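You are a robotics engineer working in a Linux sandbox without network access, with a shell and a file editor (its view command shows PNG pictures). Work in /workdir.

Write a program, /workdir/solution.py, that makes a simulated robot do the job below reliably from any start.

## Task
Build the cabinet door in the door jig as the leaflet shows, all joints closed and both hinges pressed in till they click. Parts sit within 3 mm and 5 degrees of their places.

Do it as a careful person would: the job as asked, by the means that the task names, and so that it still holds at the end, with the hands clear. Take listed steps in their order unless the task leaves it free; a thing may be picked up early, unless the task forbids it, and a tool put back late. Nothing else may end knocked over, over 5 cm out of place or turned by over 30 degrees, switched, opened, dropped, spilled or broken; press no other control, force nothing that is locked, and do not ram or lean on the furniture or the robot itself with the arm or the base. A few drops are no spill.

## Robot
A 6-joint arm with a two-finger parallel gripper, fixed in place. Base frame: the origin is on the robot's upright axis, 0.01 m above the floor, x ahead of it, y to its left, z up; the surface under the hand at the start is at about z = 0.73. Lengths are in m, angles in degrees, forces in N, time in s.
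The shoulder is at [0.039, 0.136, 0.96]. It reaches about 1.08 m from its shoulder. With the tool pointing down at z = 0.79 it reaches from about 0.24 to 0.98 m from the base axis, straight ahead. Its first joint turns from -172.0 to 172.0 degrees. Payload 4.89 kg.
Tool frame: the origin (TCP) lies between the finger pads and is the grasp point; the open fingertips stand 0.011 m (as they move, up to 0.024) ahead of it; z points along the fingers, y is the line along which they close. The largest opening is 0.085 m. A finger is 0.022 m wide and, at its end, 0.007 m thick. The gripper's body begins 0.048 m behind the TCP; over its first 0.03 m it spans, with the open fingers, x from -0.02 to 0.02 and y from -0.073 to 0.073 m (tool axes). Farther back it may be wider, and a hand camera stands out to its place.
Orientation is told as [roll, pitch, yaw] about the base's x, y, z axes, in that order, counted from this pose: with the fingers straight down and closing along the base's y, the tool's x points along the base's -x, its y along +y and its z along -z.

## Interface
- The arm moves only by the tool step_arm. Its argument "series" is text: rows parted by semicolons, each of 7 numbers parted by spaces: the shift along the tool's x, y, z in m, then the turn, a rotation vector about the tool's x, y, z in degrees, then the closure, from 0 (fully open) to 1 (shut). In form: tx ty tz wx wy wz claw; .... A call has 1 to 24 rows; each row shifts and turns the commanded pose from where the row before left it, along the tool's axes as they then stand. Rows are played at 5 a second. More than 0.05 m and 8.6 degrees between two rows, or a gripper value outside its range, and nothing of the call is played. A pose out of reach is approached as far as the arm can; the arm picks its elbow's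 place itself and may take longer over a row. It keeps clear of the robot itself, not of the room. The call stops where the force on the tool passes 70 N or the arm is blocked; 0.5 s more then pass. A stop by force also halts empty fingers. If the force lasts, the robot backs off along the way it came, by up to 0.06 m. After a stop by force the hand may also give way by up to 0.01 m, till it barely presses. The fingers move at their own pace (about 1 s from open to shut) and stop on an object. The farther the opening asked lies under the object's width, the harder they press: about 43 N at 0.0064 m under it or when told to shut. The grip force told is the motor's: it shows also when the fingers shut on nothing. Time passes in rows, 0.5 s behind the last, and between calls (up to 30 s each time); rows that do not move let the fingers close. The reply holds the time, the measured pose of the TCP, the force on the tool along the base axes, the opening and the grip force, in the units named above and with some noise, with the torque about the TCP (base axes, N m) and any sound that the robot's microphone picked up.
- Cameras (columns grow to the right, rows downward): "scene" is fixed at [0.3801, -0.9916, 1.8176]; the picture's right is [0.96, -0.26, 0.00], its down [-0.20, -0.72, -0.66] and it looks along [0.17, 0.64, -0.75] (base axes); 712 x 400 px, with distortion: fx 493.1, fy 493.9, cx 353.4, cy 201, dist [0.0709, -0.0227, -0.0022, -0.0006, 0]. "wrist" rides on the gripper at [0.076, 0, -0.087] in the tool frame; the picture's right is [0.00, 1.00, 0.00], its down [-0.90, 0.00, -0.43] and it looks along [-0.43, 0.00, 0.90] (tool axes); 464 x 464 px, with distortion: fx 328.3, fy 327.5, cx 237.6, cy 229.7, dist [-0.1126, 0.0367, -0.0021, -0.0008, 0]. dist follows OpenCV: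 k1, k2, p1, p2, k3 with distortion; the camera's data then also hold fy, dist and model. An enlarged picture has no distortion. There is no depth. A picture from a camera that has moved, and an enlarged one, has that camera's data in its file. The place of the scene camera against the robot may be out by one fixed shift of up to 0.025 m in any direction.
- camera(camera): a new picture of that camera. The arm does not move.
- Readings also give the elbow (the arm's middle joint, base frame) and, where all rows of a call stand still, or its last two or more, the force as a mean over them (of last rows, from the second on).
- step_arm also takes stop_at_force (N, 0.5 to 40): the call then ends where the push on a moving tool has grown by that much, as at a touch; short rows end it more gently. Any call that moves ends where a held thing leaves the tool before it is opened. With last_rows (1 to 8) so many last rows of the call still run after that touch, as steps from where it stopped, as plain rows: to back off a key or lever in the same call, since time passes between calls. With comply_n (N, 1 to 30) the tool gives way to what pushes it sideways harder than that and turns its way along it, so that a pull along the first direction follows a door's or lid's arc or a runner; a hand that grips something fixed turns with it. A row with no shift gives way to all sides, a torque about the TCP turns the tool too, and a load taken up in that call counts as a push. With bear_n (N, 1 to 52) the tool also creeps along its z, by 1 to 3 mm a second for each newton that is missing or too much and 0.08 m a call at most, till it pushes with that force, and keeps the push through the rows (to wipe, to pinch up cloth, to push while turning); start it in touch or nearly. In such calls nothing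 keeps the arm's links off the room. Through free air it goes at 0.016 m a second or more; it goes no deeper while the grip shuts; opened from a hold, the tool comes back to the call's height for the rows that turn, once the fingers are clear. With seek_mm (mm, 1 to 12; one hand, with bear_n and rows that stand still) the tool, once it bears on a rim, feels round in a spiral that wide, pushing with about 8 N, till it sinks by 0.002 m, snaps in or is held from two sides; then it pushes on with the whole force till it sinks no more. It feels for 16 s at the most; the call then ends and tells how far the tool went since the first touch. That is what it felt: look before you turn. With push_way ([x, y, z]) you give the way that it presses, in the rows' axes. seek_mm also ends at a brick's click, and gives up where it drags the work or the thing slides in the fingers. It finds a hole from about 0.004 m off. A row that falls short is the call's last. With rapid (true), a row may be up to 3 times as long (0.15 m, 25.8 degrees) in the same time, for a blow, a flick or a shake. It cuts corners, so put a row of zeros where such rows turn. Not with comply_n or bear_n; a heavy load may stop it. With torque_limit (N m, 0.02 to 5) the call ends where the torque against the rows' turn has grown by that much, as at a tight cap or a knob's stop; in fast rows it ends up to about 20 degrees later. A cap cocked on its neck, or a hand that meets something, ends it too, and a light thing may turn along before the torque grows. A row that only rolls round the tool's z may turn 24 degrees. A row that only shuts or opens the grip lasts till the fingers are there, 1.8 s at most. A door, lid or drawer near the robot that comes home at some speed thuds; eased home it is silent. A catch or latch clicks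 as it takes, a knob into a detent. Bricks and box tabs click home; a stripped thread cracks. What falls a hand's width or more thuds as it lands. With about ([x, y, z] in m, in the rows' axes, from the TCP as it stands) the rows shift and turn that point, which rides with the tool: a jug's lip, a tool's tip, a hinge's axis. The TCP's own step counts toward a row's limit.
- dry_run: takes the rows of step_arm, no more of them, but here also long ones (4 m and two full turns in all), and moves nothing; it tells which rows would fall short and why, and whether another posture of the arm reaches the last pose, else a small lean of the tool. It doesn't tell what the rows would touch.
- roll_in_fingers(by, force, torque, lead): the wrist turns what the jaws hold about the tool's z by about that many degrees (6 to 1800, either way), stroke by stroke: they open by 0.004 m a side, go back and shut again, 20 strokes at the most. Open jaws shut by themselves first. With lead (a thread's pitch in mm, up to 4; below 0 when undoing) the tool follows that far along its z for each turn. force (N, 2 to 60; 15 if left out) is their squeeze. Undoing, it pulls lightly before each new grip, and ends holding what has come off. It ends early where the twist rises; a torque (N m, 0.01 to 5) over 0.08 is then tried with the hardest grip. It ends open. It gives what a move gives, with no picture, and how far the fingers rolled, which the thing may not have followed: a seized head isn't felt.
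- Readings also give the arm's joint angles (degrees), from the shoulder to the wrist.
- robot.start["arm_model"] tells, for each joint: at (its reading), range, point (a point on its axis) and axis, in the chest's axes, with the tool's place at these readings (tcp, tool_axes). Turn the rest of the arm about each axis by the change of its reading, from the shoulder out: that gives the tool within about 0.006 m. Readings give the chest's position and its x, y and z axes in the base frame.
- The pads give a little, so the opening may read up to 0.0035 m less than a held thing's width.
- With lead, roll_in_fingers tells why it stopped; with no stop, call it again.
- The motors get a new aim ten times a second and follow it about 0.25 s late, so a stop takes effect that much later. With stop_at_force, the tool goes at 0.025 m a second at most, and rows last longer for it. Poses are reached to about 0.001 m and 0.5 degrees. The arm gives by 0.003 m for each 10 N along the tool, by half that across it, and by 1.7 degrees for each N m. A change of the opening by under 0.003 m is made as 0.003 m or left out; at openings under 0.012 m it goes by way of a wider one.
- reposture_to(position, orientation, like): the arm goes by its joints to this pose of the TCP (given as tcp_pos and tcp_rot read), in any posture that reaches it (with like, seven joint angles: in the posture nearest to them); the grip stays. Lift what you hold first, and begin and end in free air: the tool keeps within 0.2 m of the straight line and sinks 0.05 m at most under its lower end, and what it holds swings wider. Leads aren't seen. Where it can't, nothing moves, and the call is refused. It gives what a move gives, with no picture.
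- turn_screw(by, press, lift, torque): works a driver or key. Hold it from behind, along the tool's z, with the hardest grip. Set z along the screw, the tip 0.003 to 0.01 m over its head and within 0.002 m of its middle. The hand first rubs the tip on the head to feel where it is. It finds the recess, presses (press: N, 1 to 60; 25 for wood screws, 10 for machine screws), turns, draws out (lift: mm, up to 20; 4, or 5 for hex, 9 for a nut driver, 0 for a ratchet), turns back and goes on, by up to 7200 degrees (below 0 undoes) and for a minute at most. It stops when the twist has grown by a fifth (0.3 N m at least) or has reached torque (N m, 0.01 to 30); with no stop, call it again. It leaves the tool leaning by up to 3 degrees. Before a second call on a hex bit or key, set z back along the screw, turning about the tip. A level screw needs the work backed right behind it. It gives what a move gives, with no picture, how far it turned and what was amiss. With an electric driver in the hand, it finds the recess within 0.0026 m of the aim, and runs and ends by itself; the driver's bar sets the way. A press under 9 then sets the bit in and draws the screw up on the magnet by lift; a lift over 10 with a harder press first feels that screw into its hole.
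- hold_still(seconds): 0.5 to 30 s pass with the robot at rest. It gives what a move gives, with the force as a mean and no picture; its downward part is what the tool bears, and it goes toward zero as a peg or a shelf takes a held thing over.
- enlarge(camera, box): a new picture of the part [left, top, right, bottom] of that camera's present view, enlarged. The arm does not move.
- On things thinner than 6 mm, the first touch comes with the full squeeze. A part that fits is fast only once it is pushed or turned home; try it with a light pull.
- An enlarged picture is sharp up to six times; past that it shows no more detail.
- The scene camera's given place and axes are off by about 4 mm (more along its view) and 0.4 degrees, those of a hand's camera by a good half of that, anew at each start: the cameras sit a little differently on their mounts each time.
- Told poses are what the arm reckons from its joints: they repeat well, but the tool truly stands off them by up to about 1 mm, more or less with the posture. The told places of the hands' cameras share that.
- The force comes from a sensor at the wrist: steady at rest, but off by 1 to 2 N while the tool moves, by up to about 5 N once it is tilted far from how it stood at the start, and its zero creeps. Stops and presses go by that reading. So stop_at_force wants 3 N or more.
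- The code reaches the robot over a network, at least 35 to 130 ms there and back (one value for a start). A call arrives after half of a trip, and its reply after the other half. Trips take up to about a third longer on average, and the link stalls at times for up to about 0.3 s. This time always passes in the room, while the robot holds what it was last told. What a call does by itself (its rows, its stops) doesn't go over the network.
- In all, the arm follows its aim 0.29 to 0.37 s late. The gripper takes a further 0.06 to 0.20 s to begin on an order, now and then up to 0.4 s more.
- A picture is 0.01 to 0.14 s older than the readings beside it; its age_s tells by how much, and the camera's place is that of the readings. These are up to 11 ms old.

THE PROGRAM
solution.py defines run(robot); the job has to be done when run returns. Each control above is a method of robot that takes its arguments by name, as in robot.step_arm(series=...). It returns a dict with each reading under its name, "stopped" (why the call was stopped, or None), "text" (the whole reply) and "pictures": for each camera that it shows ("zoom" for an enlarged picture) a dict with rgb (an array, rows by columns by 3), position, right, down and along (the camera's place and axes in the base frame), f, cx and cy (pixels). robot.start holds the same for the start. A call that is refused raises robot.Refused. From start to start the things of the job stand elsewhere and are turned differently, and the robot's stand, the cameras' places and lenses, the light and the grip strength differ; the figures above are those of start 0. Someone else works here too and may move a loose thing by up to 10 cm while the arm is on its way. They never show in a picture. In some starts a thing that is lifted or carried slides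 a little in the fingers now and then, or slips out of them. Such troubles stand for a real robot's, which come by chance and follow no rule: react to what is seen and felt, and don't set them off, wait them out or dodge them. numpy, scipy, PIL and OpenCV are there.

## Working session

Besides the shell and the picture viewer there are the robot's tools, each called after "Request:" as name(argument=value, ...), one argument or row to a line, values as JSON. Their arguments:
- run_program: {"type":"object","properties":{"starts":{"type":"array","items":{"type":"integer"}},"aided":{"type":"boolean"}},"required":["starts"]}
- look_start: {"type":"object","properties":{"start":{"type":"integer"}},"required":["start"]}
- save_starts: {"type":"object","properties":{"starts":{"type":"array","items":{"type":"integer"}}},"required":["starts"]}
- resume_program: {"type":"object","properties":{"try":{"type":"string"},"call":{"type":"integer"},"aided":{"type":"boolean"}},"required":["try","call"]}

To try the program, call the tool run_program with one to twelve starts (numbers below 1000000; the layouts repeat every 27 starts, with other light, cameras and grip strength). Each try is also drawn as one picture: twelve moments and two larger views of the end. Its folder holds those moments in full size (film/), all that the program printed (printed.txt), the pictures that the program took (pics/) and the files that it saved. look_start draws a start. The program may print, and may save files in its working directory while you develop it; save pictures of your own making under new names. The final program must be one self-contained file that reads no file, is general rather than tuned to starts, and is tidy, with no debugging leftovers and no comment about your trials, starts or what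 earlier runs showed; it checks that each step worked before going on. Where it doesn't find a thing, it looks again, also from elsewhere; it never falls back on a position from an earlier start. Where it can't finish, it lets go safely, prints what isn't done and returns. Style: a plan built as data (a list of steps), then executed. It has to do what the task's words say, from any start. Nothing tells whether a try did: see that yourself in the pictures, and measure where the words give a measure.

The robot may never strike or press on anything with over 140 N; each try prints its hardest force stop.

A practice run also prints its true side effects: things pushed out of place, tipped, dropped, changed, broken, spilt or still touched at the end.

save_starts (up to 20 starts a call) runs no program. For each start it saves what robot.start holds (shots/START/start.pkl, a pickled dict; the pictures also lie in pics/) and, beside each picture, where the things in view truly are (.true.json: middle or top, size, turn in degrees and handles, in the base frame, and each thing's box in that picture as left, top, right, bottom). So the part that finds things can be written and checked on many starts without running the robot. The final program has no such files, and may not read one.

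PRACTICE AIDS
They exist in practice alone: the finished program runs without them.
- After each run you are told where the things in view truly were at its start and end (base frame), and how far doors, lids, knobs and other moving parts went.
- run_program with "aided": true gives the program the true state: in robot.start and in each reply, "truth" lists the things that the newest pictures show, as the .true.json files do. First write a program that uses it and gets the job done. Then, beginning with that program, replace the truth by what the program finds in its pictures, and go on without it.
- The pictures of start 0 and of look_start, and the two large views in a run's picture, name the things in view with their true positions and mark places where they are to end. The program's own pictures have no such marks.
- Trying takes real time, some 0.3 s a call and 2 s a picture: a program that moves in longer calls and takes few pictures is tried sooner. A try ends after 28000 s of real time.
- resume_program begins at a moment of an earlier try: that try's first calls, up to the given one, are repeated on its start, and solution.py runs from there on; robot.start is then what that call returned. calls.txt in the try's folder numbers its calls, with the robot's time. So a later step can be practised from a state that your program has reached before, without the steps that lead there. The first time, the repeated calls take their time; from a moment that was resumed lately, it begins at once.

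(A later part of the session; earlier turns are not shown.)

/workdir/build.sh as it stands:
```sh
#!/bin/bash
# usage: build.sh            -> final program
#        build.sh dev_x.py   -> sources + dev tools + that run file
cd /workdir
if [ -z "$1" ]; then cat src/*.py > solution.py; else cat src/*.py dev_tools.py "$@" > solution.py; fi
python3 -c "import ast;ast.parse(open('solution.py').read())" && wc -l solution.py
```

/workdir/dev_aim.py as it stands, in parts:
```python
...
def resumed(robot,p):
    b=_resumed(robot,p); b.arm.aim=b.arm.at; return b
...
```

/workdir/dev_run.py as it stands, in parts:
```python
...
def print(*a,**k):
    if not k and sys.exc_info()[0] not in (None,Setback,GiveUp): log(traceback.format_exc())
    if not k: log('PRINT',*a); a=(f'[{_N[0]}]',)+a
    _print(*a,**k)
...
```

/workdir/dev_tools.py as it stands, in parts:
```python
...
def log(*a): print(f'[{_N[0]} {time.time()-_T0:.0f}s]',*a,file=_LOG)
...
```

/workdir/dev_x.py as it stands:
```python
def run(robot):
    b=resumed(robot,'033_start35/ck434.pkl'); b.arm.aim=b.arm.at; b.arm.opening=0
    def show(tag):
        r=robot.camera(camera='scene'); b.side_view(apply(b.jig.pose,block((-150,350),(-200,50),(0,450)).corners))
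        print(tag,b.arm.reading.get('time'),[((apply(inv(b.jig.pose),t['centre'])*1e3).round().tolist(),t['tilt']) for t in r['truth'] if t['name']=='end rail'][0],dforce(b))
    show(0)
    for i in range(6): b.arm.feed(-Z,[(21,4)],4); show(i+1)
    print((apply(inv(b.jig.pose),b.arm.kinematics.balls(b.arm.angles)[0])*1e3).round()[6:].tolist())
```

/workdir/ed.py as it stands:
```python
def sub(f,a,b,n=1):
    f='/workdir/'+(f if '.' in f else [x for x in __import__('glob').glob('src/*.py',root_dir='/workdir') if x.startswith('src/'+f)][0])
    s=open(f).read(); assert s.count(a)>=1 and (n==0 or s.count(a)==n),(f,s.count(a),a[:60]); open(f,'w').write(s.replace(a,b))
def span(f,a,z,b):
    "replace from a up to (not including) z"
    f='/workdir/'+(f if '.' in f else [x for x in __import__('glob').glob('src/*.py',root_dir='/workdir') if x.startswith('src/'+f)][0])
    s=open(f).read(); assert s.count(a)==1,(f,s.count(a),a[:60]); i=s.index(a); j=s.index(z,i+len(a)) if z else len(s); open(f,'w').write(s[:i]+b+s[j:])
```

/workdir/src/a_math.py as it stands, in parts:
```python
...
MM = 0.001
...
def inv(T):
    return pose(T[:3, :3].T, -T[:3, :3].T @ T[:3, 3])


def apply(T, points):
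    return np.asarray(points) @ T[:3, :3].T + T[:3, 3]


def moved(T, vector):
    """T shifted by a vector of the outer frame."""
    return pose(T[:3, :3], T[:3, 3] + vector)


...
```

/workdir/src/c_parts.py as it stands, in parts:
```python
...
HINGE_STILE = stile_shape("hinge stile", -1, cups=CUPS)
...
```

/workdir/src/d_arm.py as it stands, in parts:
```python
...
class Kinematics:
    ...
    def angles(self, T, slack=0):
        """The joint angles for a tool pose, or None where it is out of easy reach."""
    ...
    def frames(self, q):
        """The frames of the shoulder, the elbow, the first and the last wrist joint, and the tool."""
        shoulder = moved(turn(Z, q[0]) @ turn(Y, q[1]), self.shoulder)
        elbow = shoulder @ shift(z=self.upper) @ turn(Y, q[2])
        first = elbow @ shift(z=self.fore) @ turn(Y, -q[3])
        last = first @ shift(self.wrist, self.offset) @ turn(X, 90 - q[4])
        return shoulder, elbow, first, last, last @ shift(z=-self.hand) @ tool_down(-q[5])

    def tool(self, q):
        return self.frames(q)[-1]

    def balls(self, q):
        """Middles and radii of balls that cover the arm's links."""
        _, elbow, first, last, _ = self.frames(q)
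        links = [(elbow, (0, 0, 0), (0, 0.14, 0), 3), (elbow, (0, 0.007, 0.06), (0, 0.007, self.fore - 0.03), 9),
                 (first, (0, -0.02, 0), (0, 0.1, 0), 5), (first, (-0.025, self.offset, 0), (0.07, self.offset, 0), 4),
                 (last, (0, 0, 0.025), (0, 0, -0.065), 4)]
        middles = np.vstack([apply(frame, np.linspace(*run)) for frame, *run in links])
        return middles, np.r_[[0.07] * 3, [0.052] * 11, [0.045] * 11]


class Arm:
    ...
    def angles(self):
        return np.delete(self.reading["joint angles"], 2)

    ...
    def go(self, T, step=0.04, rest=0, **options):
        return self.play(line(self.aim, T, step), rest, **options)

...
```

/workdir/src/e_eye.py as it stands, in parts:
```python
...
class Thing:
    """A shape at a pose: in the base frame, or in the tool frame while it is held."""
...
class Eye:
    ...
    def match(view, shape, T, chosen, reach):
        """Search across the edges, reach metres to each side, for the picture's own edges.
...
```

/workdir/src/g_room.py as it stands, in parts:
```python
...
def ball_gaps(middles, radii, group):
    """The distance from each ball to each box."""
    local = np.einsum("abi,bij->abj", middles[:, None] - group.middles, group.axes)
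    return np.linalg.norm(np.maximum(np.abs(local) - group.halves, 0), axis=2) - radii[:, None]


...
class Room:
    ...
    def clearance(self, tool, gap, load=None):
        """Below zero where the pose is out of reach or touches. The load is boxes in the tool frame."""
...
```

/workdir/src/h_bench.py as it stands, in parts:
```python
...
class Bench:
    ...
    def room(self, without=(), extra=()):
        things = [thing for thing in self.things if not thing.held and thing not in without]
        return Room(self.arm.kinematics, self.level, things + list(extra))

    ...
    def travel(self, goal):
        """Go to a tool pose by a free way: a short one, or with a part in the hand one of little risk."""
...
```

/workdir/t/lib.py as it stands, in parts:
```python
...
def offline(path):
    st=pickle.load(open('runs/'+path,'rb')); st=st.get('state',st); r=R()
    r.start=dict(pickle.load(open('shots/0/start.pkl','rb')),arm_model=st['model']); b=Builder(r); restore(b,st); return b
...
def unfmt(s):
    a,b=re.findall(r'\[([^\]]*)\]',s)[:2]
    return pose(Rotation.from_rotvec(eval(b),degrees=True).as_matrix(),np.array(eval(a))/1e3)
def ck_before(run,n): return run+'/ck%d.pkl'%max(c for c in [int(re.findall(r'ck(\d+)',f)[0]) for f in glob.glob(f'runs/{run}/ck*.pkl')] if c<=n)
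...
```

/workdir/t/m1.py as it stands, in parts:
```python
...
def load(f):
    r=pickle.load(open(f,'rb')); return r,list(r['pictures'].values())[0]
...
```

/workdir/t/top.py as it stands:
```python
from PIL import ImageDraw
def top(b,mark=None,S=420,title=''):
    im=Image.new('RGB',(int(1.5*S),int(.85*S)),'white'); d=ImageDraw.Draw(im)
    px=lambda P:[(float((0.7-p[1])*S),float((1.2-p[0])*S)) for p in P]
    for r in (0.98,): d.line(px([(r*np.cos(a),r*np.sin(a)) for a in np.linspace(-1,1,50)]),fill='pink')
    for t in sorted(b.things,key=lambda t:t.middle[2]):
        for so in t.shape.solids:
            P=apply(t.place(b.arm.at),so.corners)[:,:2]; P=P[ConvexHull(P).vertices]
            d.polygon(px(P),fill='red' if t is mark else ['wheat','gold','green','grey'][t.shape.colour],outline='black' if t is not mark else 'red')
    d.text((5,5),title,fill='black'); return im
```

View /workdir/runs/062_start1030/film.png

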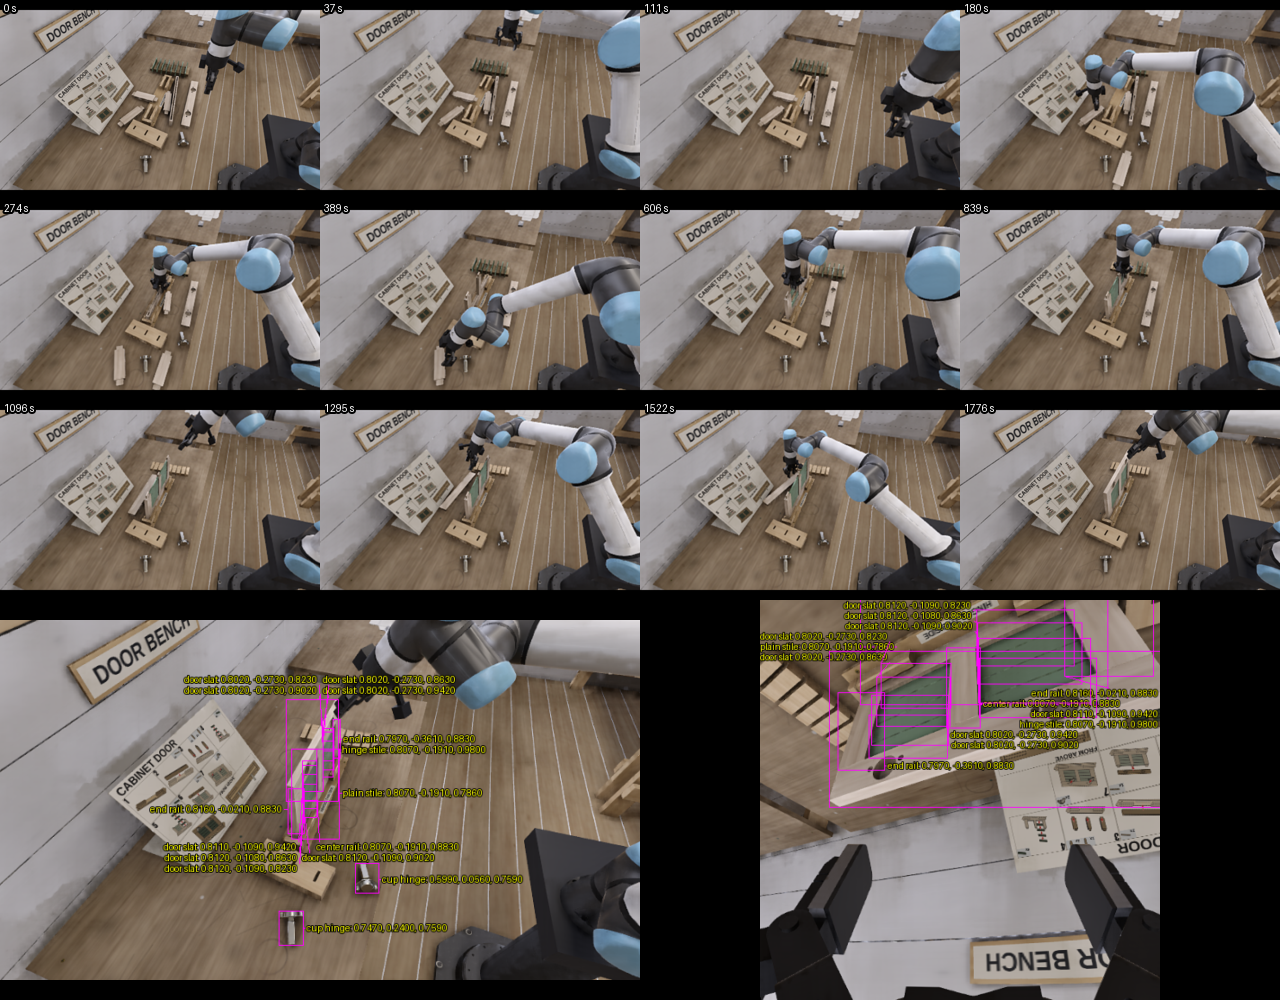

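```bash
cd /workdir && awk -F'[][ ]' '($2>=761 && $2<=774) || ($2>=803 && $2<=882)' runs/062_start1030/log.txt | grep -v -E "next_move|fit " | cut -c1-200 | head -60
```

```text
[761 910s]   groove hinge stile 0.18
[761 910s]   refresh hinge stile [962.1, -229.7, 759.1] [63.78, -78.39, -77.3] [] cpu 2
[763 922s]   feed True [916.0, -408.8, 801.3] [-156.3, -46.85, -49.28] F [0.1 0.1 0.1] T [-0.08 -0.02  0.05] cpu 0
[767 926s]   touch_down tip 27.6 F [ 0.4  0.7 -0.4] cpu 0
[769 929s]    ! stopped in row 9: the force on the tool changed by as much as was asked; the commanded pose now lies on the row's line, as far along as the tool got [1.4, 0.8, 0.7] 0.0
[769 929s]   feed False [919.0, -408.1, 794.2] [-156.3, -46.85, -49.28] F [1.4 0.8 0.7] T [-0.13  0.04  0.02] cpu 0
[772 934s]   touch_down tip 20.6 F [0.  2.6 7.3] cpu 0
[773 939s]   feed True [861.2, -435.8, 794.4] [-156.23, -46.99, -49.82] F [3.6 1.2 6.3] T [-0.09 -0.04  0.01] cpu 0
[803 1049s]   groove hinge stile 0.00
[803 1049s]   refresh hinge stile [933.9, -265.9, 759.6] [58.16, -85.46, -84.36] [0.9, 0.1, 0.6] cpu 1
[805 1058s]   feed True [932.2, -269.6, 801.3] [-144.0, -97.68, -12.47] F [ 0.8 -0.1  0.4] T [0.02 0.11 0.03] cpu 0
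[809 1061s]   touch_down tip 28.0 F [ 0.9  0.2 -0.2] cpu 0
[811 1066s]    ! the forearm leant on something, up to 30 N [0.5, 0.0, 0.2] 0.0
[811 1066s]   feed True [932.6, -274.3, 795.0] [-144.45, -98.06, -12.98] F [0.5 0.  0.2] T [-0.01  0.08  0.02] cpu 0
[812 1068s]    ! the forearm leant on something, up to 30 N [0.6, 0.0, -0.3] 0.0
[822 1089s]   groove hinge stile 0.00
[822 1089s]   refresh hinge stile [934.0, -266.0, 759.5] [58.18, -85.58, -84.3] [1.0, 0.0, 0.5] cpu 1
[825 1104s]   feed True [932.3, -270.3, 800.2] [-96.33, 142.02, 8.34] F [ 0.4 -0.2  0.4] T [0.05 0.06 0.  ] cpu 0
[829 1108s]   touch_down tip 27.1 F [ 0.5 -0.5  0.2] cpu 0
[831 1113s]    ! the forearm leant on something, up to 33 N | hardest press of base, trunk or arm so far: 33 N [0.5, -0.4, 0.1] 0.0
[831 1113s]   feed True [932.5, -274.7, 795.2] [-96.07, 141.81, 7.25] F [ 0.5 -0.4  0.1] T [0.07 0.07 0.  ] cpu 0
[832 1115s]    ! the forearm leant on something, up to 33 N | hardest press of base, trunk or arm so far: 33 N [0.7, -0.6, -0.4] 0.0
[833 1123s]    ! hardest press of base, trunk or arm so far: 33 N [0.2, -1.4, -1.2] 0.0
[834 1125s]    ! hardest press of base, trunk or arm so far: 33 N [0.3, -1.4, -1.2] 0.0851
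[836 1128s]    ! hardest press of base, trunk or arm so far: 33 N [-0.2, -0.9, -1.4] 0.0851
[837 1129s]    ! hardest press of base, trunk or arm so far: 33 N [0.1, -0.9, -1.3] 0.0851
[840 1132s]    ! hardest press of base, trunk or arm so far: 33 N [0.6, -1.2, -0.8] 0.0851
[842 1135s]    ! hardest press of base, trunk or arm so far: 33 N [0.1, -0.4, -0.3] 0.0851
[843 1136s]   groove hinge stile 0.00
[843 1136s]   refresh hinge stile [933.8, -265.9, 759.5] [58.13, -85.46, -84.36] [0.8, 0.1, 0.5] cpu 1
[844 1144s]    ! hardest press of base, trunk or arm so far: 33 N [0.2, -0.3, 0.2] 0.0451
[845 1146s]    ! hardest press of base, trunk or arm so far: 33 N [0.6, -0.3, -0.2] 0.0451
[845 1146s]   feed True [905.2, -338.4, 797.3] [33.85, 176.61, 0.59] F [ 0.6 -0.3 -0.2] T [ 0.06  0.1  -0.02] cpu 0
[846 1146s]    ! hardest press of base, trunk or arm so far: 33 N [0.7, -0.8, -0.1] 0.0451
[847 1147s]    ! hardest press of base, trunk or arm so far: 33 N [0.5, -0.5, -0.4] 0.0451
[848 1148s]    ! hardest press of base, trunk or arm so far: 33 N [0.4, -0.7, -0.6] 0.0451
[849 1149s]    ! hardest press of base, trunk or arm so far: 33 N [0.7, -0.5, -0.1] 0.0451
[849 1149s]   touch_down tip 25.9 F [ 0.7 -0.5 -0.1] cpu 0
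[850 1149s]    ! hardest press of base, trunk or arm so far: 33 N [0.3, -1.0, -0.2] 0.0451
[851 1151s]    ! hardest press of base, trunk or arm so far: 33 N | stopped in row 9: the force on the tool changed by as much as was asked; the commanded pose now lies on the row's line, as far along
[851 1151s]   feed False [904.1, -341.6, 790.4] [33.85, 176.63, 0.43] F [ 1.1 -0.7  1.2] T [ 0.08  0.09 -0.01] cpu 0
[852 1153s]    ! hardest press of base, trunk or arm so far: 33 N [1.0, -0.6, 2.7] 0.0451
[853 1155s]    ! hardest press of base, trunk or arm so far: 33 N [0.3, -0.6, 6.2] 0.0456
[854 1156s]    ! hardest press of base, trunk or arm so far: 33 N [0.1, -0.2, 7.8] 0.0456
[854 1156s]   touch_down tip 18.6 F [ 0.1 -0.2  7.8] cpu 0
[855 1158s]    ! hardest press of base, trunk or arm so far: 33 N [-1.1, -0.8, 7.6] 0.0456
[855 1158s]   feed True [908.3, -330.6, 790.1] [33.69, 176.6, 0.1] F [-1.1 -0.8  7.6] T [-0.01  0.17  0.01] cpu 0
[856 1159s]    ! hardest press of base, trunk or arm so far: 33 N [0.2, -0.8, -0.5] 0.0451
[857 1167s]    ! hardest press of base, trunk or arm so far: 33 N [0.5, -1.0, -1.4] 0.0451
[858 1168s]    ! hardest press of base, trunk or arm so far: 33 N [0.4, -1.2, -1.3] 0.0851
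[861 1172s]    ! hardest press of base, trunk or arm so far: 33 N [0.4, -1.3, -0.4] 0.0851
[862 1173s]    ! hardest press of base, trunk or arm so far: 33 N [0.3, -1.4, -0.2] 0.0851
[864 1176s]    ! hardest press of base, trunk or arm so far: 33 N [0.5, -0.6, 0.0] 0.0851
[866 1178s]    ! hardest press of base, trunk or arm so far: 33 N [0.7, 0.9, -0.3] 0.0851
[867 1180s]   groove hinge stile 0.00
[867 1180s]   refresh hinge stile [937.4, -255.3, 759.6] [58.41, -85.25, -84.12] [0.4, -0.3, 0.6] cpu 1
[868 1190s]    ! hardest press of base, trunk or arm so far: 33 N [0.3, 0.1, -0.2] 0.0
[869 1192s]    ! hardest press of base, trunk or arm so far: 33 N [0.4, -0.3, -0.1] 0.0
[870 1194s]    ! hardest press of base, trunk or arm so far: 33 N [0.6, -0.3, 0.2] 0.0
[870 1194s]   feed True [907.0, -332.4, 800.6] [-142.97, -98.48, -12.59] F [ 0.6 -0.3  0.2] T [0.04 0.07 0.02] cpu 0
```

```bash
cd /workdir && grep -c -E "leant|struck|bumped|ramm" runs/*/log.txt | grep -v ':0' ; grep -h -o -E "the [a-z ]+ (leant|struck|bumped|hit)[a-z ,]+[0-9]+ N" runs/*/log.txt | sort | uniq -c; ls runs/*/log.txt | wc -l; sed -n 1,41p dev_tools.py | cut -c1-260; cat > t/v8.py <<'E'
exec(open('/workdir/t/lib.py').read())
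b=offline('060_start1030/ck739.pkl'); K=b.arm.kinematics
for s in ('[932.6, -274.3, 795.0] [-144.45, -98.06, -12.98]','[932.6, -274.3, 801.0] [-144.0, -97.68, -12.47]','[932.5, -274.7, 795.2] [-96.07, 141.81, 7.25]','[919.0, -408.1, 794.2] [-156.3, -46.85, -49.28]','[904.1, -341.6, 790.4] [33.85, 176.63, 0.43]'):
    T=unfmt(s); q=K.angles(T,10); m,r=K.balls(q); G=ball_gaps(m,r,b.room().things)
    print(q.round(),(G.min(1)*1e3).round().astype(int))
E
python3 t/v8.py; grep -n "hardest press" runs/062_start1030/log.txt | tail -1;  grep -n "leant" runs/062_start1030/log.txt | cut -c1-100
```

```text
runs/033_start33/log.txt:10
runs/033_start36/log.txt:3
runs/040_start55/log.txt:1
runs/041_start60/log.txt:1
runs/044_start97/log.txt:41
runs/062_start1030/log.txt:4
      2 the forearm leant on something, up to 10 N
      2 the forearm leant on something, up to 11 N
      2 the forearm leant on something, up to 12 N
      1 the forearm leant on something, up to 17 N
      1 the forearm leant on something, up to 19 N
      2 the forearm leant on something, up to 20 N
      1 the forearm leant on something, up to 21 N
      2 the forearm leant on something, up to 22 N
      2 the forearm leant on something, up to 24 N
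      1 the forearm leant on something, up to 26 N
      2 the forearm leant on something, up to 29 N
      2 the forearm leant on something, up to 30 N
      2 the forearm leant on something, up to 33 N
      2 the forearm leant on something, up to 34 N
      1 the forearm leant on something, up to 38 N
     11 the forearm leant on something, up to 39 N
      2 the forearm leant on something, up to 40 N
      2 the forearm leant on something, up to 42 N
     10 the forearm leant on something, up to 43 N
      1 the forearm leant on something, up to 5 N
      4 the forearm leant on something, up to 6 N
      3 the forearm leant on something, up to 7 N
      1 the forearm leant on something, up to 79 N
      1 the forearm leant on something, up to 9 N
133
# ---- development only
import pickle, time, traceback
from PIL import Image, ImageDraw
_T0=time.time(); _LOG=open('log.txt','w',buffering=1); _TRUTH={}; _VIEWS=[]; _N=[0]; _NOW=[]
def log(*a): print(f'[{_N[0]} {time.time()-_T0:.0f}s]',*a,file=_LOG)
def fmt(T):
    e=Rotation.from_matrix(T[:3,:3]).as_rotvec(degrees=True); return f'{np.round(T[:3,3]*1e3,1).tolist()} {np.round(e,2).tolist()}'
class Spy:
    def __init__(s,r): s._r=r; s.start=r.start; s.Refused=r.Refused
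    def __getattr__(s,n):
        f=getattr(s._r,n)
        def g(**k):
            _N[0]+=1; r=f(**k)
            for t in r.get('truth') or []: _TRUTH[(t['name'],tuple(np.round(t['centre'],2)))]=t
            extra=[l for l in r['text'].split('\n') if not l.startswith(('time','tcp_','ft_','wrist_t','finger_gap','grip_f','joint','elbow','chest','mean','force')) and 'times; it has' not in l]
            if extra: log('   !',' | '.join(e[:150] for e in extra),r.get('ft_force'),r.get('finger_gap'))
            if r.get('truth'): _NOW[:]=r['truth']
            return r
        return g
def draw(eye,v,things,k=2):
    im=Image.fromarray(v.rgb).resize((v.rgb.shape[1]*k,v.rgb.shape[0]*k),Image.BICUBIC); dr=ImageDraw.Draw(im)
    for t in things:
        c,_=eye.visible_edges(v,t,things)
        for u in (v.project(apply(eye.relative(v,t),t.shape.points[c]))+.5)*k: dr.rectangle([u[0]-1,u[1]-1,u[0],u[1]],fill=(255,0,0) if t.held else (0,255,255))
    return im
def versus(b):
    for t in b.things:
        n={'slat':'door slat','leaflet':'door leaflet'}.get(t.shape.name,t.shape.name)
        c=[x for x in _TRUTH.values() if x['name']==n]
        if c:
            x=min(c,key=lambda x:np.linalg.norm(t.middle-x['centre'])); log('  vs',n,((t.middle-x['centre'])*1e3).round(1),x['tilt'])
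_snap=Bench.snap
def snap(s,*a,**k):
    vs=_snap(s,*a,**k)
    for i,v in enumerate(vs): v.call=_N[0]-len(vs)+1+i; _VIEWS.append(dict(call=v.call,rgb=v.rgb,f=v.f,centre=v.centre,told=v.told,stand=v.stand,gap=s.arm.gap))
    return vs
Bench.snap=snap
_side=Bench.side_view
def side(s,p):
    v=_side(s,p); v.call=_N[0]; _VIEWS.append(dict(call=v.call,rgb=v.rgb,f=v.f,centre=v.centre,told=v.told,stand=v.stand,gap=s.arm.gap,tool=v.tool,balls=s.arm.kinematics.balls(s.arm.angles))); return v
Bench.side_view=side
[-29.  75.  21.  95.  80.  83.] [325 297 259 288 256 225 192 157 122  88  57  29  22  11  13  17  29  29  34  47  67  95  84  75  71]
[-29.  76.  18.  92.  80.  83.] [321 292 253 285 254 222 190 155 120  87  58  32  26  16  20  23  36  37  41  54  73 101  88  79  73]
[-29.  74.  21.  95.  80. -97.] [325 297 260 288 257 225 192 157 122  88  57  29  22  11  14  17  29  29  33  47  66  95  83  75  70]
[-42.  72.  36. 118.  57. 108.] [384 342 299 348 318 288 257 229 202 179 160 146 154 137 115  85  56  34  23  26  41  76  57  44  38]
[-31.  75.  21.  96.  90.  -9.] [331 299 264 295 264 231 196 161 128  96  65  37  40  19  15  11  14  27  29  35  50  84  68  59  51]
187:[998 1434s]    ! hardest press of base, trunk or arm so far: 33 N [-0.4, -0.1, -1.5] 0.0851
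27:[811 1066s]    ! the forearm leant on something, up to 30 N [0.5, 0.0, 0.2] 0.0
29:[812 1068s]    ! the forearm leant on something, up to 30 N [0.6, 0.0, -0.3] 0.0
36:[831 1113s]    ! the forearm leant on something, up to 33 N | hardest press of base, trunk or arm
38:[832 1115s]    ! the forearm leant on something, up to 33 N | hardest press of base, trunk or arm
```

```bash
cd /workdir && cat > t/v9.py <<'E'
exec(open('/workdir/t/lib.py').read())
for run in ('033_start33','033_start36','040_start55','041_start60','044_start97','062_start1030'):
    L=open(f'runs/{run}/log.txt').read().split('\n'); seen=set()
    for i,l in enumerate(L):
        if 'leant' not in l: continue
        n=int(re.match(r'\[(\d+)',l)[1]); nx=L[i+1]
        if not nx.startswith(f'[{n} ') or ' feed ' not in nx:
            if run in('040_start55','041_start60','033_start36'): print(run,l[:120],'//',L[i-1][:160])
            continue
        T=unfmt(nx.split('feed')[1]); key=tuple((T[:3,3]*100).round())
        if key in seen: continue
        seen.add(key)
        try: b=offline(ck_before(run,n))
        except Exception as e: b=offline('060_start1030/ck739.pkl') if '1030' in run else None
        if b is None: print(run,n,'no ck',nx[:100]); continue
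        K=b.arm.kinematics; q=K.angles(T,15); m,r=K.balls(q); f=K.frames(q)
        out=[]
        for t in b.things:
            if t.held: continue
            P=apply(t.pose,t.shape.skin); P=np.vstack([P,t.corners]); D=np.linalg.norm(P[:,None]-m,axis=2)-r; a,c=np.unravel_index(D.argmin(),D.shape)
            out.append((round(D.min()*1e3),t.shape.name,c,(apply(inv(f[1]),P[a])*1e3).round(),(apply(inv(f[2]),P[a])*1e3).round()))
        print(run,n,re.findall(r'up to (\d+)',l),q.round(),*sorted(out,key=lambda o:o[0])[:2])
E
python3 t/v9.py; grep -n "r_\[\[0.0" bak/0*/d_arm.py | cut -c1-140
```

```text
033_start33 983 ['22'] [-34.  66.  39. 101.  81.  68.] (20, 'end rail', np.int64(13), array([ 49.,  22., 443.]), array([ 40.,  22., -58.])) (20, 'center rail', np.int64(17), array([ 67., 151., 375.]), array([-29., 151., -62.]))
033_start33 1134 ['29'] [-31.  70.  32. 102.  90. -14.] (6, 'end rail', np.int64(12), array([ 49., -15., 423.]), array([ 20., -15., -54.])) (13, 'center rail', np.int64(17), array([ 61., 118., 364.]), array([-40., 118., -54.]))
033_start33 1148 ['7'] [-31.  70.  32. 101.  90. -14.] (6, 'end rail', np.int64(12), array([ 49., -16., 423.]), array([ 21., -16., -55.])) (14, 'center rail', np.int64(17), array([ 63., 130., 357.]), array([-47., 130., -54.]))
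033_start33 1153 ['6'] [-30.  68.  36. 104.  90. -13.] (12, 'end rail', np.int64(12), array([ 45., -40., 434.]), array([ 29., -40., -54.])) (13, 'center rail', np.int64(17), array([ 60., 112., 372.]), array([-34., 112., -53.]))
033_start33 1459 ['20'] [-24.  63.  45. 108.  90. 172.] (7, 'center rail', np.int64(13), array([ 55.,  27., 406.]), array([ -4.,  27., -57.])) (22, 'slat', np.int64(13), array([ 69.,  14., 417.]), array([  2.,  14., -74.]))
033_start36 [1427 3148s]    ! the forearm leant on something, up to 6 N [-1.2, 0.6, 0.6] 0.0572 // [1419 3140s]   next_move slat seat=True cost 5.2 grip [-47.8, -24.1, 0.0] [25.15, 113.44, 113.44] open 58 rock 0 cpu 0
033_start36 [1428 3150s]    ! the forearm leant on something, up to 10 N [-1.1, 1.0, 0.4] 0.0572 // [1427 3148s]    ! the forearm leant on something, up to 6 N [-1.2, 0.6, 0.6] 0.0572
033_start36 [1429 3152s]    ! the forearm leant on something, up to 11 N [-0.5, 2.2, 8.0] 0.0397 // [1428 3150s]   touch_down tip 3.5 F [-1.1  1.   0.4] cpu 0
040_start55 [763 1669s]    ! the forearm leant on something, up to 11 N [-0.6, -0.1, -0.3] 0.0357 // [759 1661s]   next_move cup hinge seat=None cost 4.0 grip [0.0, -20.7, -12.8] [11.77, 11.77, -89.44] open 36 rock 0 cpu 4
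041_start60 [191 1264s]    ! the forearm leant on something, up to 79 N | hardest press of base, trunk or arm so far: 78 N | stops s // [186 1253s]   next_move center rail seat=None cost 0.0 grip [0.0, -17.1, -16.3] [-35.18, -35.18, -84.92] open 58 rock 0 cpu 2
044_start97 654 ['9'] [-12.  59.  53. 103.  92. 168.] (8, 'end rail', np.int64(12), array([ 56., -14., 411.]), array([  6., -14., -59.])) (19, 'center rail', np.int64(17), array([ 67., 129., 383.]), array([-23., 129., -64.]))
044_start97 748 ['43'] [-12.  56.  59. 107.  92. 168.] (9, 'end rail', np.int64(12), array([ 47., -22., 431.]), array([ 24., -22., -56.])) (17, 'center rail', np.int64(18), array([ 60., 133., 404.]), array([ -6., 133., -61.]))
044_start97 758 ['39'] [-12.  56.  59. 106.  92. 168.] (9, 'end rail', np.int64(12), array([ 48., -23., 429.]), array([ 22., -23., -56.])) (18, 'center rail', np.int64(18), array([ 61., 132., 401.]), array([ -7., 132., -61.]))
062_start1030 811 ['30'] [-29.  75.  21.  95.  80.  83.] (11, 'end rail', np.int64(13), array([ 54.,  22., 422.]), array([ 25.,  22., -57.])) (29, 'slat', np.int64(15), array([ 73.,  69., 402.]), array([  3.,  69., -74.]))
bak/024/d_arm.py:86:        return np.vstack(middles), np.r_[[0.07] * 3, [0.052] * 14]
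bak/025/d_arm.py:86:        return np.vstack(middles), np.r_[[0.07] * 3, [0.052] * 14]
bak/026/d_arm.py:86:        return np.vstack(middles), np.r_[[0.07] * 3, [0.052] * 14]
bak/027/d_arm.py:86:        return np.vstack(middles), np.r_[[0.07] * 3, [0.052] * 14]
bak/028/d_arm.py:86:        return np.vstack(middles), np.r_[[0.07] * 3, [0.052] * 14]
bak/032/d_arm.py:86:        return np.vstack(middles), np.r_[[0.07] * 3, [0.052] * 14]
bak/033/d_arm.py:86:        return np.vstack(middles), np.r_[[0.07] * 3, [0.052] * 14]
bak/040/d_arm.py:86:        return middles, np.r_[[0.07] * 3, 0.052, [0.044] * 21]
bak/041/d_arm.py:86:        return middles, np.r_[[0.07] * 3, 0.052, [0.044] * 21]
bak/042/d_arm.py:86:        return middles, np.r_[[0.07] * 3, [0.052] * 11, [0.045] * 11]
bak/043/d_arm.py:87:        return middles, np.r_[[0.07] * 3, [0.052] * 11, [0.045] * 11]
bak/044/d_arm.py:87:        return middles, np.r_[[0.07] * 3, [0.052] * 11, [0.045] * 11]
bak/045/d_arm.py:87:        return middles, np.r_[[0.07] * 3, [0.052] * 11, [0.045] * 11]
bak/046/d_arm.py:87:        return middles, np.r_[[0.07] * 3, [0.052] * 11, [0.045] * 11]
bak/049/d_arm.py:87:        return middles, np.r_[[0.07] * 3, [0.052] * 11, [0.045] * 11]
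bak/051/d_arm.py:87:        return middles, np.r_[[0.07] * 3, [0.052] * 11, [0.045] * 11]
bak/058/d_arm.py:87:        return middles, np.r_[[0.07] * 3, [0.052] * 11, [0.045] * 11]
bak/059/d_arm.py:87:        return middles, np.r_[[0.07] * 3, [0.052] * 11, [0.045] * 11]
```

```bash
cd /workdir && cat > dev_probe.py <<'E'
def run(robot):
    b=resumed(robot,'060_start1030/ck739.pkl'); arm=b.arm; arm.aim=arm.at; K=arm.kinematics
    b.things.append(Thing(HINGE_STILE,pickle.load(open('/workdir/t/p1030.pkl','rb'))[754]))
    from scipy.optimize import least_squares
    def stand(tenon,x,y,h):
        def full(p): return np.array([*p,p[1]+p[2],140,0])
        s=least_squares(lambda p:apply(inv(K.frames(full(p))[2]),tenon)-np.array([x,y,-h])*MM,[-25,60,45],xtol=1e-12,ftol=1e-12,gtol=1e-14)
        return (K.tool(full(s.x)),full(s.x)) if s.cost<1e-9 and s.x[2]>16 else (None,None)
    for end,ys in ((170,(0,40,80,134,175)),(-170,(-35,-60))):
        tenon=apply(b.jig.pose,np.array([end,0,216])*MM)
        for y in ys:
            for x in (60,35,0,-35,-60):
                T,q=stand(tenon,x,y,90)
                if T is None or b.room().clearance(T,arm.gap)<0: log('skip',end,x,y); continue
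                try: b.travel(T)
                except Setback as e: log('no way',end,x,y); continue
                for h in range(78,15,-3):
                    arm.go(moved(T,(h-90)*MM*Z),0.01,rest=1)
                    txt=arm.reading['text']
                    if 'leant' in txt or arm.reading['stopped'] or np.linalg.norm(arm.force)>12: break
                f=K.frames(arm.angles)
                log('PROBE',end,x,y,'h',h,[l for l in txt.split('\n') if 'leant' in l],arm.angles.round(),(apply(inv(f[1]),tenon)*1e3).round(),(apply(inv(f[2]),tenon)*1e3).round(),'model',round(b.room().clearance(arm.at,arm.gap)*1e3+5))
                arm.go(T,0.02,rest=1)
E
./build.sh dev_probe.py
```

```text
2569 solution.py
```

Request:
resume_program(
  try="060_start1030",
  call=739,
)

```text
start 1030: the program ran to its end; ended at 1542 s after 243 calls; force stops 0; side effects: none; picture: runs/063_start1030/film.png
truly, at the start (base frame, m): plain stile middle [0.705, -0.205, 0.774], turned -84.0 degrees; end rail middle [0.927, -0.008, 0.759], turned 152.0 degrees; end rail middle [0.9, -0.173, 0.766], turned 83.0 degrees; center rail middle [0.741, -0.169, 0.766], turned 9.0 degrees; door slat middle [0.682, -0.513, 0.779], turned -88.0 degrees; door slat middle [0.718, -0.513, 0.779], turned -88.0 degrees; door slat middle [0.754, -0.512, 0.779], turned -88.0 degrees; door slat middle [0.79, -0.509, 0.779], turned -88.0 degrees; door slat middle [0.826, -0.511, 0.779], turned -88.0 degrees; door slat middle [0.862, -0.505, 0.779], turned -88.0 degrees; door slat middle [0.898, -0.507, 0.779], turned -88.0 degrees; door slat middle [0.934, -0.508, 0.779], turned -88.0 degrees; hinge stile middle [0.598, -0.22, 0.759], turned 90.0 degrees; cup hinge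 middle [0.747, 0.24, 0.759], turned -159.0 degrees; cup hinge middle [0.599, 0.056, 0.759], turned 20.0 degrees; rail block middle [0.797, 0.088, 0.765], turned -100.0 degrees
truly, at the end (base frame, m):
```

```bash
cd /workdir && grep -E "PROBE|skip|no way" runs/063_start1030/log.txt | sed 's/leant on something, up to//' | cut -d' ' -f3- | cut -c1-190
```

```text
PROBE 170 60 0 h 60 [] [-26.  64.  40. 104. 138.  -1.] [ 57.   3. 467.] [ 59.   3. -73.] model -1
skip 170 35 0
skip 170 0 0
skip 170 -35 0
skip 170 -60 0
skip 170 60 40
skip 170 35 40
skip 170 0 40
skip 170 -35 40
skip 170 -60 40
skip 170 60 80
PROBE 170 35 80 h 24 ['the forearm  7 N'] [-32.  71.  33. 104. 140.   0.] [ 17.  80. 431.] [ 34.  80. -26.] model -9
skip 170 0 80
skip 170 -35 80
skip 170 -60 80
PROBE 170 60 134 h 45 ['the wrist  9 N'] [-35.  63.  46. 110. 140.  -0.] [ 23. 133. 464.] [ 60. 133. -46.] model -5
PROBE 170 35 134 h 36 ['the forearm  8 N'] [-35.  69.  36. 106. 140.  -0.] [ 25. 133. 436.] [ 35. 133. -36.] model -8
skip 170 0 134
skip 170 -35 134
skip 170 -60 134
PROBE 170 60 175 h 24 ['the wrist  7 N'] [-38.  63.  50. 114. 140.  -0.] [ -1. 175. 458.] [ 62. 175. -25.] model -8
PROBE 170 35 175 h 18 [] [-38.  68.  40. 108. 140.   0.] [  5. 175. 431.] [ 35. 175. -17.] model -13
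PROBE 170 0 175 h 18 ['the forearm  6 N'] [-38.  77.  22.  99. 140.   0.] [ 19. 175. 395.] [ -0. 175. -19.] model -12
skip 170 -35 175
skip 170 -60 175
PROBE -170 60 -35 h 18 [] [  1.  57.  63. 120. 140.  -0.] [-16. -35. 452.] [ 60. -35. -17.] model 8
PROBE -170 35 -35 h 48 ['the forearm  8 N'] [  1.  58.  55. 114. 140.  -0.] [ 29. -36. 443.] [ 35. -36. -47.] model 6
PROBE -170 0 -35 h 54 ['the forearm  6 N'] [  1.  64.  43. 108. 140.  -0.] [ 51. -35. 408.] [  0. -35. -54.] model 1
skip -170 -35 -35
skip -170 -60 -35
PROBE -170 60 -60 h 18 [] [  3.  57.  63. 120. 140.   0.] [-15. -60. 452.] [ 59. -60. -17.] model 8
PROBE -170 35 -60 h 18 [] [  3.  61.  56. 116. 140.   0.] [ -1. -60. 430.] [ 34. -60. -16.] model -8
PROBE -170 0 -60 h 24 ['the forearm  10 N'] [  3.  66.  44. 110. 140.   0.] [ 24. -61. 399.] [ -2. -61. -25.] model -16
skip -170 -35 -60
skip -170 -60 -60
```

```bash
cd /workdir && cat > /tmp/e.py <<'E'
from ed import *
sub('d','''        links = [(elbow, (0, 0, 0), (0, 0.14, 0), 3), (elbow, (0, 0.007, 0.06), (0, 0.007, self.fore - 0.03), 9),
                 (first, (0, -0.02, 0), (0, 0.1, 0), 5), (first, (-0.025, self.offset, 0), (0.07, self.offset, 0), 4),
''','''        links = [(elbow, (0, 0, 0), (0, 0.14, 0), 3), (elbow, (0, 0.007, 0.06), (0, 0.007, self.fore + 0.007), 11),
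                 (first, (0, 0.04, 0), (0, 0.1, 0), 3), (first, (-0.025, self.offset, 0), (0.07, self.offset, 0), 4),
''')
sub('d','[0.052] * 11','[0.061] * 11')
E
PYTHONPATH=. python3 /tmp/e.py; grep -n "balls" src/e_eye.py; cat > dev_say.py <<'E'
def run(robot):
    print(robot.start['text'][:900]); robot.enlarge(camera='scene',box=[200,60,480,218]); robot.enlarge(camera='wrist',box=[0,0,464,464])
E
./build.sh dev_say.py
```

```text
101:    def __init__(self, picture, stand, gap, camera, tool, balls):
105:        robot += [apply(back, middle) + (radius + 5 * MM) * disc for middle, radius in zip(*balls)]
2548 solution.py
```

Request:
resume_program(
  try="060_start1030",
  call=735,
)

```text
start 1030: the program ran to its end; ended at 1231 s after 2 calls; force stops 0; side effects: none; picture: runs/064_start1030/film.png
truly, at the start (base frame, m): plain stile middle [0.705, -0.205, 0.774], turned -84.0 degrees; end rail middle [0.927, -0.008, 0.759], turned 152.0 degrees; end rail middle [0.9, -0.173, 0.766], turned 83.0 degrees; center rail middle [0.741, -0.169, 0.766], turned 9.0 degrees; door slat middle [0.682, -0.513, 0.779], turned -88.0 degrees; door slat middle [0.718, -0.513, 0.779], turned -88.0 degrees; door slat middle [0.754, -0.512, 0.779], turned -88.0 degrees; door slat middle [0.79, -0.509, 0.779], turned -88.0 degrees; door slat middle [0.826, -0.511, 0.779], turned -88.0 degrees; door slat middle [0.862, -0.505, 0.779], turned -88.0 degrees; door slat middle [0.898, -0.507, 0.779], turned -88.0 degrees; door slat middle [0.934, -0.508, 0.779], turned -88.0 degrees; hinge stile middle [0.598, -0.22, 0.759], turned 90.0 degrees; cup hinge middle [0.747, 0.24, 0.759], turned -159.0 degrees; cup hinge middle [0.599, 0.056, 0.759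], turned 20.0 degrees; rail block middle [0.797, 0.088, 0.765], turned -100.0 degrees
truly, at the end (base frame, m): 
time: 1230.8
tcp_pos: [0.9453, -0.2871, 0.8725]
tcp_rot: [23.4, 20.8, -96.7]
ft_force: [0.5, 0.5, -0.2]
wrist_torque: [-0.11, 0.0, 0.0]
finger_gap: 0.012
grip_force: 1.4
joint angles: [-33.4, 61.3, 0.0, 44.6, 119.5, 62.0, 71.1]
elbow: [0.3751, -0.1991, 1.1639]
joints allow a turn about the tool's z of: [100.0, -240.0]
chest position: [0.0, 0.0001, 0.96]
chest axes: [[1.0, 0.0, 0.0], [0.0, 1.0, 0.0], [0.0, 0.0, 1.0]]
stopped in row 5: the held thing left the tool; the commanded pose is now the measured one
```

```bash
cd /workdir && cat t/s5.py | cut -c1-220; ls t/*.py | tr '\n' ' '
```

```text
# someone moves a part just before its step: s5.py STEPTITLE n RUN..
exec(open('/workdir/t/sim.py').read()); exec(open('t/top.py').read())
name,N=sys.argv[1],int(sys.argv[2]); rng=np.random.default_rng(1); ok=tot=0; ims=[]
for run in sys.argv[3:]:
    run=run[5:]; m=re.search(r'checkpoint (\d+) fit the '+name,open(f'runs/{run}/log.txt').read())
    for k in range(N):
        b=offline(f'{run}/ck{m[1]}.pkl'); b.arm.opening=OPEN; b.arm.aim=moved(tool_down(),(0.42,0.15,1.15)); sh=SEATS[name].shape
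        L=b.loose(sh); t=L[k%len(L)]
        for _ in range(100):
            a=rng.uniform(0,7); v=rng.uniform(.05,.1)*np.array([np.cos(a),np.sin(a),0]); P=moved(shift(*t.middle)@turn(Z,rng.uniform(-40,40))@shift(*-t.middle)@t.pose,v)
            if box_gap(boxes_of(t,P),b.room([t]).things)>.005 and all((np.abs(apply(inv(l.pose),t.middle+v)[:2])>(.21,.16)).any() for l in b.all(LEAFLET)): break
        else: continue
        t.pose=P; EV.clear(); t0=time.time(); im=top(b,t,300,run+' %d'%k)
        names=[n for n,s in SEATS.items() if s.shape is sh and not b.seated(n)]
        r=all(fit(b,n) for n in names); ok+=r; tot+=1
        if not r: print(run,k,apply(P,sh.middle).round(2),' '.join(EV)[:110],'%.0fs'%(time.time()-t0),flush=True); ims.append(im); pickle.dump((f'{run}/ck{m[1]}.pkl',L.index(t),P),open(f't/bad_{run}_{k}.pkl','wb'))
print(ok,'of',tot)
t/c1.py t/c2.py t/col.py t/cups.py t/dims.py t/f1.py t/f2.py t/f3.py t/falls.py t/foc.py t/g.py t/g1.py t/g2.py t/i1.py t/lib.py t/lint.py t/m1.py t/m2.py t/m3.py t/n1.py t/p1.py t/pos.py t/r1.py t/s1.py t/s2.py t/s3.py t/s4.py t/s5.py t/sim.py t/top.py t/u1.py t/v1.py t/v2.py t/v3.py t/v4.py t/v5.py t/v6.py t/v7.py t/v8.py t/v9.py t/x.py t/x2.py t/x3.py t/x4.py 
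```

```bash
cd /workdir && cat t/sim.py | cut -c1-240; cat t/s1.py | cut -c1-200; ls -d runs/04[23]_*/survey.pkl | cut -d/ -f2 | tr '\n' ' '
```

```text
# plan-level simulation: no vision, no physics
exec(open('/workdir/t/lib.py').read())
EV=[]
def _play(a,poses,rest=0,**k):
    a.aim=poses[-1]; a.track=list(poses); return True
Arm.aim=np.eye(4); Arm.opening=OPEN; Arm.play=_play; Arm.at=property(lambda a:a.aim); Arm.gap=property(lambda a:a.opening or getattr(a,'w',0))
Arm.angles=property(lambda a:a.kinematics.angles(a.aim,20))
def _refresh(s,t): 
    st=s.stands_for(t,2,max(0.2,1.6*t.shape.radius))
    if len(st)<2: EV.append('FEWSTANDS')
    for T in st: s.travel(T)
Builder.refresh=_refresh
def _grasp(s,t,h):
    t.pose=t.pose@h.twin; s.arm.opening=h.opening; s.travel(h.start); s.arm.aim=t.pose@h.rock@h.grip.tool; s.arm.opening=0; s.arm.w=h.grip.width
    s.grip,s.taken_from=h.grip,t.pose; t.pose,t.held=inv(h.grip.tool),True; EV.append('%s %.0f'%(t.shape.name[:1]+t.shape.name.split()[-1][0],h.cost))
Builder.grasp=_grasp
Builder.sight_held=lambda *a:None; Builder.side_view=lambda *a:None
def _feed(a,way,legs,force): a.aim=moved(a.aim,way*min(16 if force==5 else 1e9,sum(l for l,_ in legs))*MM); return False
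Arm.feed=_feed
def _put(s,p,f=Builder.put_down): f(s,p); EV.append('aside')
Builder.put_down=_put
def _drag(s,t,d):
    s.arm.opening=d.gap; s.arm.w=0; s.travel(moved(d.tool,0.04*Z)); t.pose=moved(t.pose,d.vector); s.arm.aim=moved(s.arm.aim,d.vector)
    if t.shape is HINGE and abs(t.pose[2,0])>.5: t.pose=shift(*t.pose[:2,3],s.level)@turn(Z,heading(t.pose[:3,1])-heading(resting_poses(HINGE)[2][:3,1]))@resting_poses(HINGE)[2]
    EV.append('drag%.0f'%(np.linalg.norm(d.vector)*1e3))
Builder.drag=_drag
def _join(s,seat,n):
    c=s.coast(seat,inv(s.held.pose),s.grip.width,s.room()) or 0
    s.arm.aim=moved(s.jig.pose@seat.pose,c*MM*Z)@inv(s.held.pose); return True
Builder.lower=Builder.press=_join
Builder.inspect=lambda s,t:setattr(s,'target',None)
_la=Builder.look_at
Builder.snap=lambda s,*a:[]
Eye.fit=lambda *a,**k:None; Eye.likeness=lambda *a:1
_tr=Builder.travel; HI={}
def _travel(s,g):
    t=s.held; a=s.arm.aim; t0=time.time(); _tr(s,g)
    if t:
        P=np.array([apply(T,t.middle) for T in s.arm.track]); HI.setdefault(t.shape.name,[]).append((round((P[:,2].max()-s.level)*100),len(P),round(s.overhang(P)*100),round(time.time()-t0)))
Builder.travel=_travel
def fit(b,name,tries=4):
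    for i in range(tries):
        try: b.install(name); return True
        except Setback as e:
            EV.append('!'+str(e))
            if b.last_seen is not None or 'anew' not in str(e): return False
    return False
_mk=mk
def mk(a):
    b=_mk(a); corners=np.vstack([t.corners for t in b.things]+[b.jig.middle+WORK_SPACE.corners])
    b.area=ConvexHull(corners[corners[:,2]<b.level+0.03,:2]).equations; b.arm.opening=OPEN; return b
exec(open('/workdir/t/sim.py').read())
for a in map(int,sys.argv[1:]):
    b=mk(a); b.arm.opening=OPEN; HI.clear(); EV.clear(); t0=time.time()
    for name in list(SEATS)[1:]:
        if name=='hinge stile':
            for r in ('left rail','center rail','right rail'):
                for c in (X,Y):
                    try: b.true_up(b.seated(r),c)
                    except Setback as e: EV.append(f'!TRUE {r} {c}')
        d=b.rack_drawn
        if not fit(b,name): EV.append('FAIL '+name); break
        if d!=b.rack_drawn: EV.append('rack %.0f'%(b.rack_drawn*100))
    try: b.true_up(b.seated('hinge stile'),Y)
    except Exception as e: EV.append(f'!TRUE {e}')
    print(a,'%.0fs'%(time.time()-t0),' '.join(EV),'\n   ',{k[:7]:np.max(v,0).tolist() for k,v in HI.items()},flush=True)
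042_start81 042_start82 042_start83 042_start84 042_start85 042_start86 042_start87 042_start88 042_start89 042_start92 043_start115 043_start120 043_start121 043_start123 043_start93 043_start94 043_start96 043_start97 
```

```bash
cd /workdir; diff -r src bak/059 | head -40; ls -d runs/0[34]*/survey.pkl | cut -d/ -f2 | awk -F'start' '{print $2%27, $0}' | sort -n | awk '{a[$1]=$2} END{for(k in a) print k,a[k]}' | sort -n | tr '\n' ';'
```

```text
diff -r src/d_arm.py bak/059/d_arm.py
83,84c83,84
<         links = [(elbow, (0, 0, 0), (0, 0.14, 0), 3), (elbow, (0, 0.007, 0.06), (0, 0.007, self.fore + 0.007), 11),
<                  (first, (0, 0.04, 0), (0, 0.1, 0), 3), (first, (-0.025, self.offset, 0), (0.07, self.offset, 0), 4),
---
>         links = [(elbow, (0, 0, 0), (0, 0.14, 0), 3), (elbow, (0, 0.007, 0.06), (0, 0.007, self.fore - 0.03), 9),
>                  (first, (0, -0.02, 0), (0, 0.1, 0), 5), (first, (-0.025, self.offset, 0), (0.07, self.offset, 0), 4),
87c87
<         return middles, np.r_[[0.07] * 3, [0.061] * 11, [0.045] * 11]
---
>         return middles, np.r_[[0.07] * 3, [0.052] * 11, [0.045] * 11]
diff -r src/j_hands.py bak/059/j_hands.py
261,263c261,263
<         skews, pitches, yaws = (0, 45), (0, 10, -10, 22, -22, 35, -35), (90, -90, 0, 180)
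<         for skew, (share, aside), gap, pitch, yaw in itertools.product(skews, TOUCH_SPOTS, (0.045, 0), pitches, yaws):
<             if gap and (thing.shape is HINGE or skew or yaw % 180 == 0 or abs(share) > 0.3):
---
>         pitches = 0, 10, -10, 22, -22, 35, -35
>         for (share, aside), gap, pitch, yaw in itertools.product(TOUCH_SPOTS, (0.045, 0), pitches, (90, -90, 0, 180)):
>             if gap and (thing.shape is HINGE or yaw % 180 == 0 or abs(share) > 0.3):
266c266
<             tool = moved(tool_down(heading(along) + skew + yaw, pitch), spot + 0.06 * Z) @ shift(z=-finger_reach(gap))
---
>             tool = moved(tool_down(heading(along) + yaw, pitch), spot + 0.06 * Z) @ shift(z=-finger_reach(gap))
0 042_start81;1 044_start109;2 042_start83;3 042_start84;4 044_start112;5 044_start113;6 042_start87;7 043_start115;8 042_start89;9 033_start36;10 044_start145;11 042_start92;12 044_start147;13 043_start94;14 044_start149;15 043_start96;16 044_start97;17 048_start44;18 048_start45;19 048_start46;20 048_start74;21 048_start48;22 048_start49;23 048_start50;24 048_start51;25 048_start52;26 048_start53;
```

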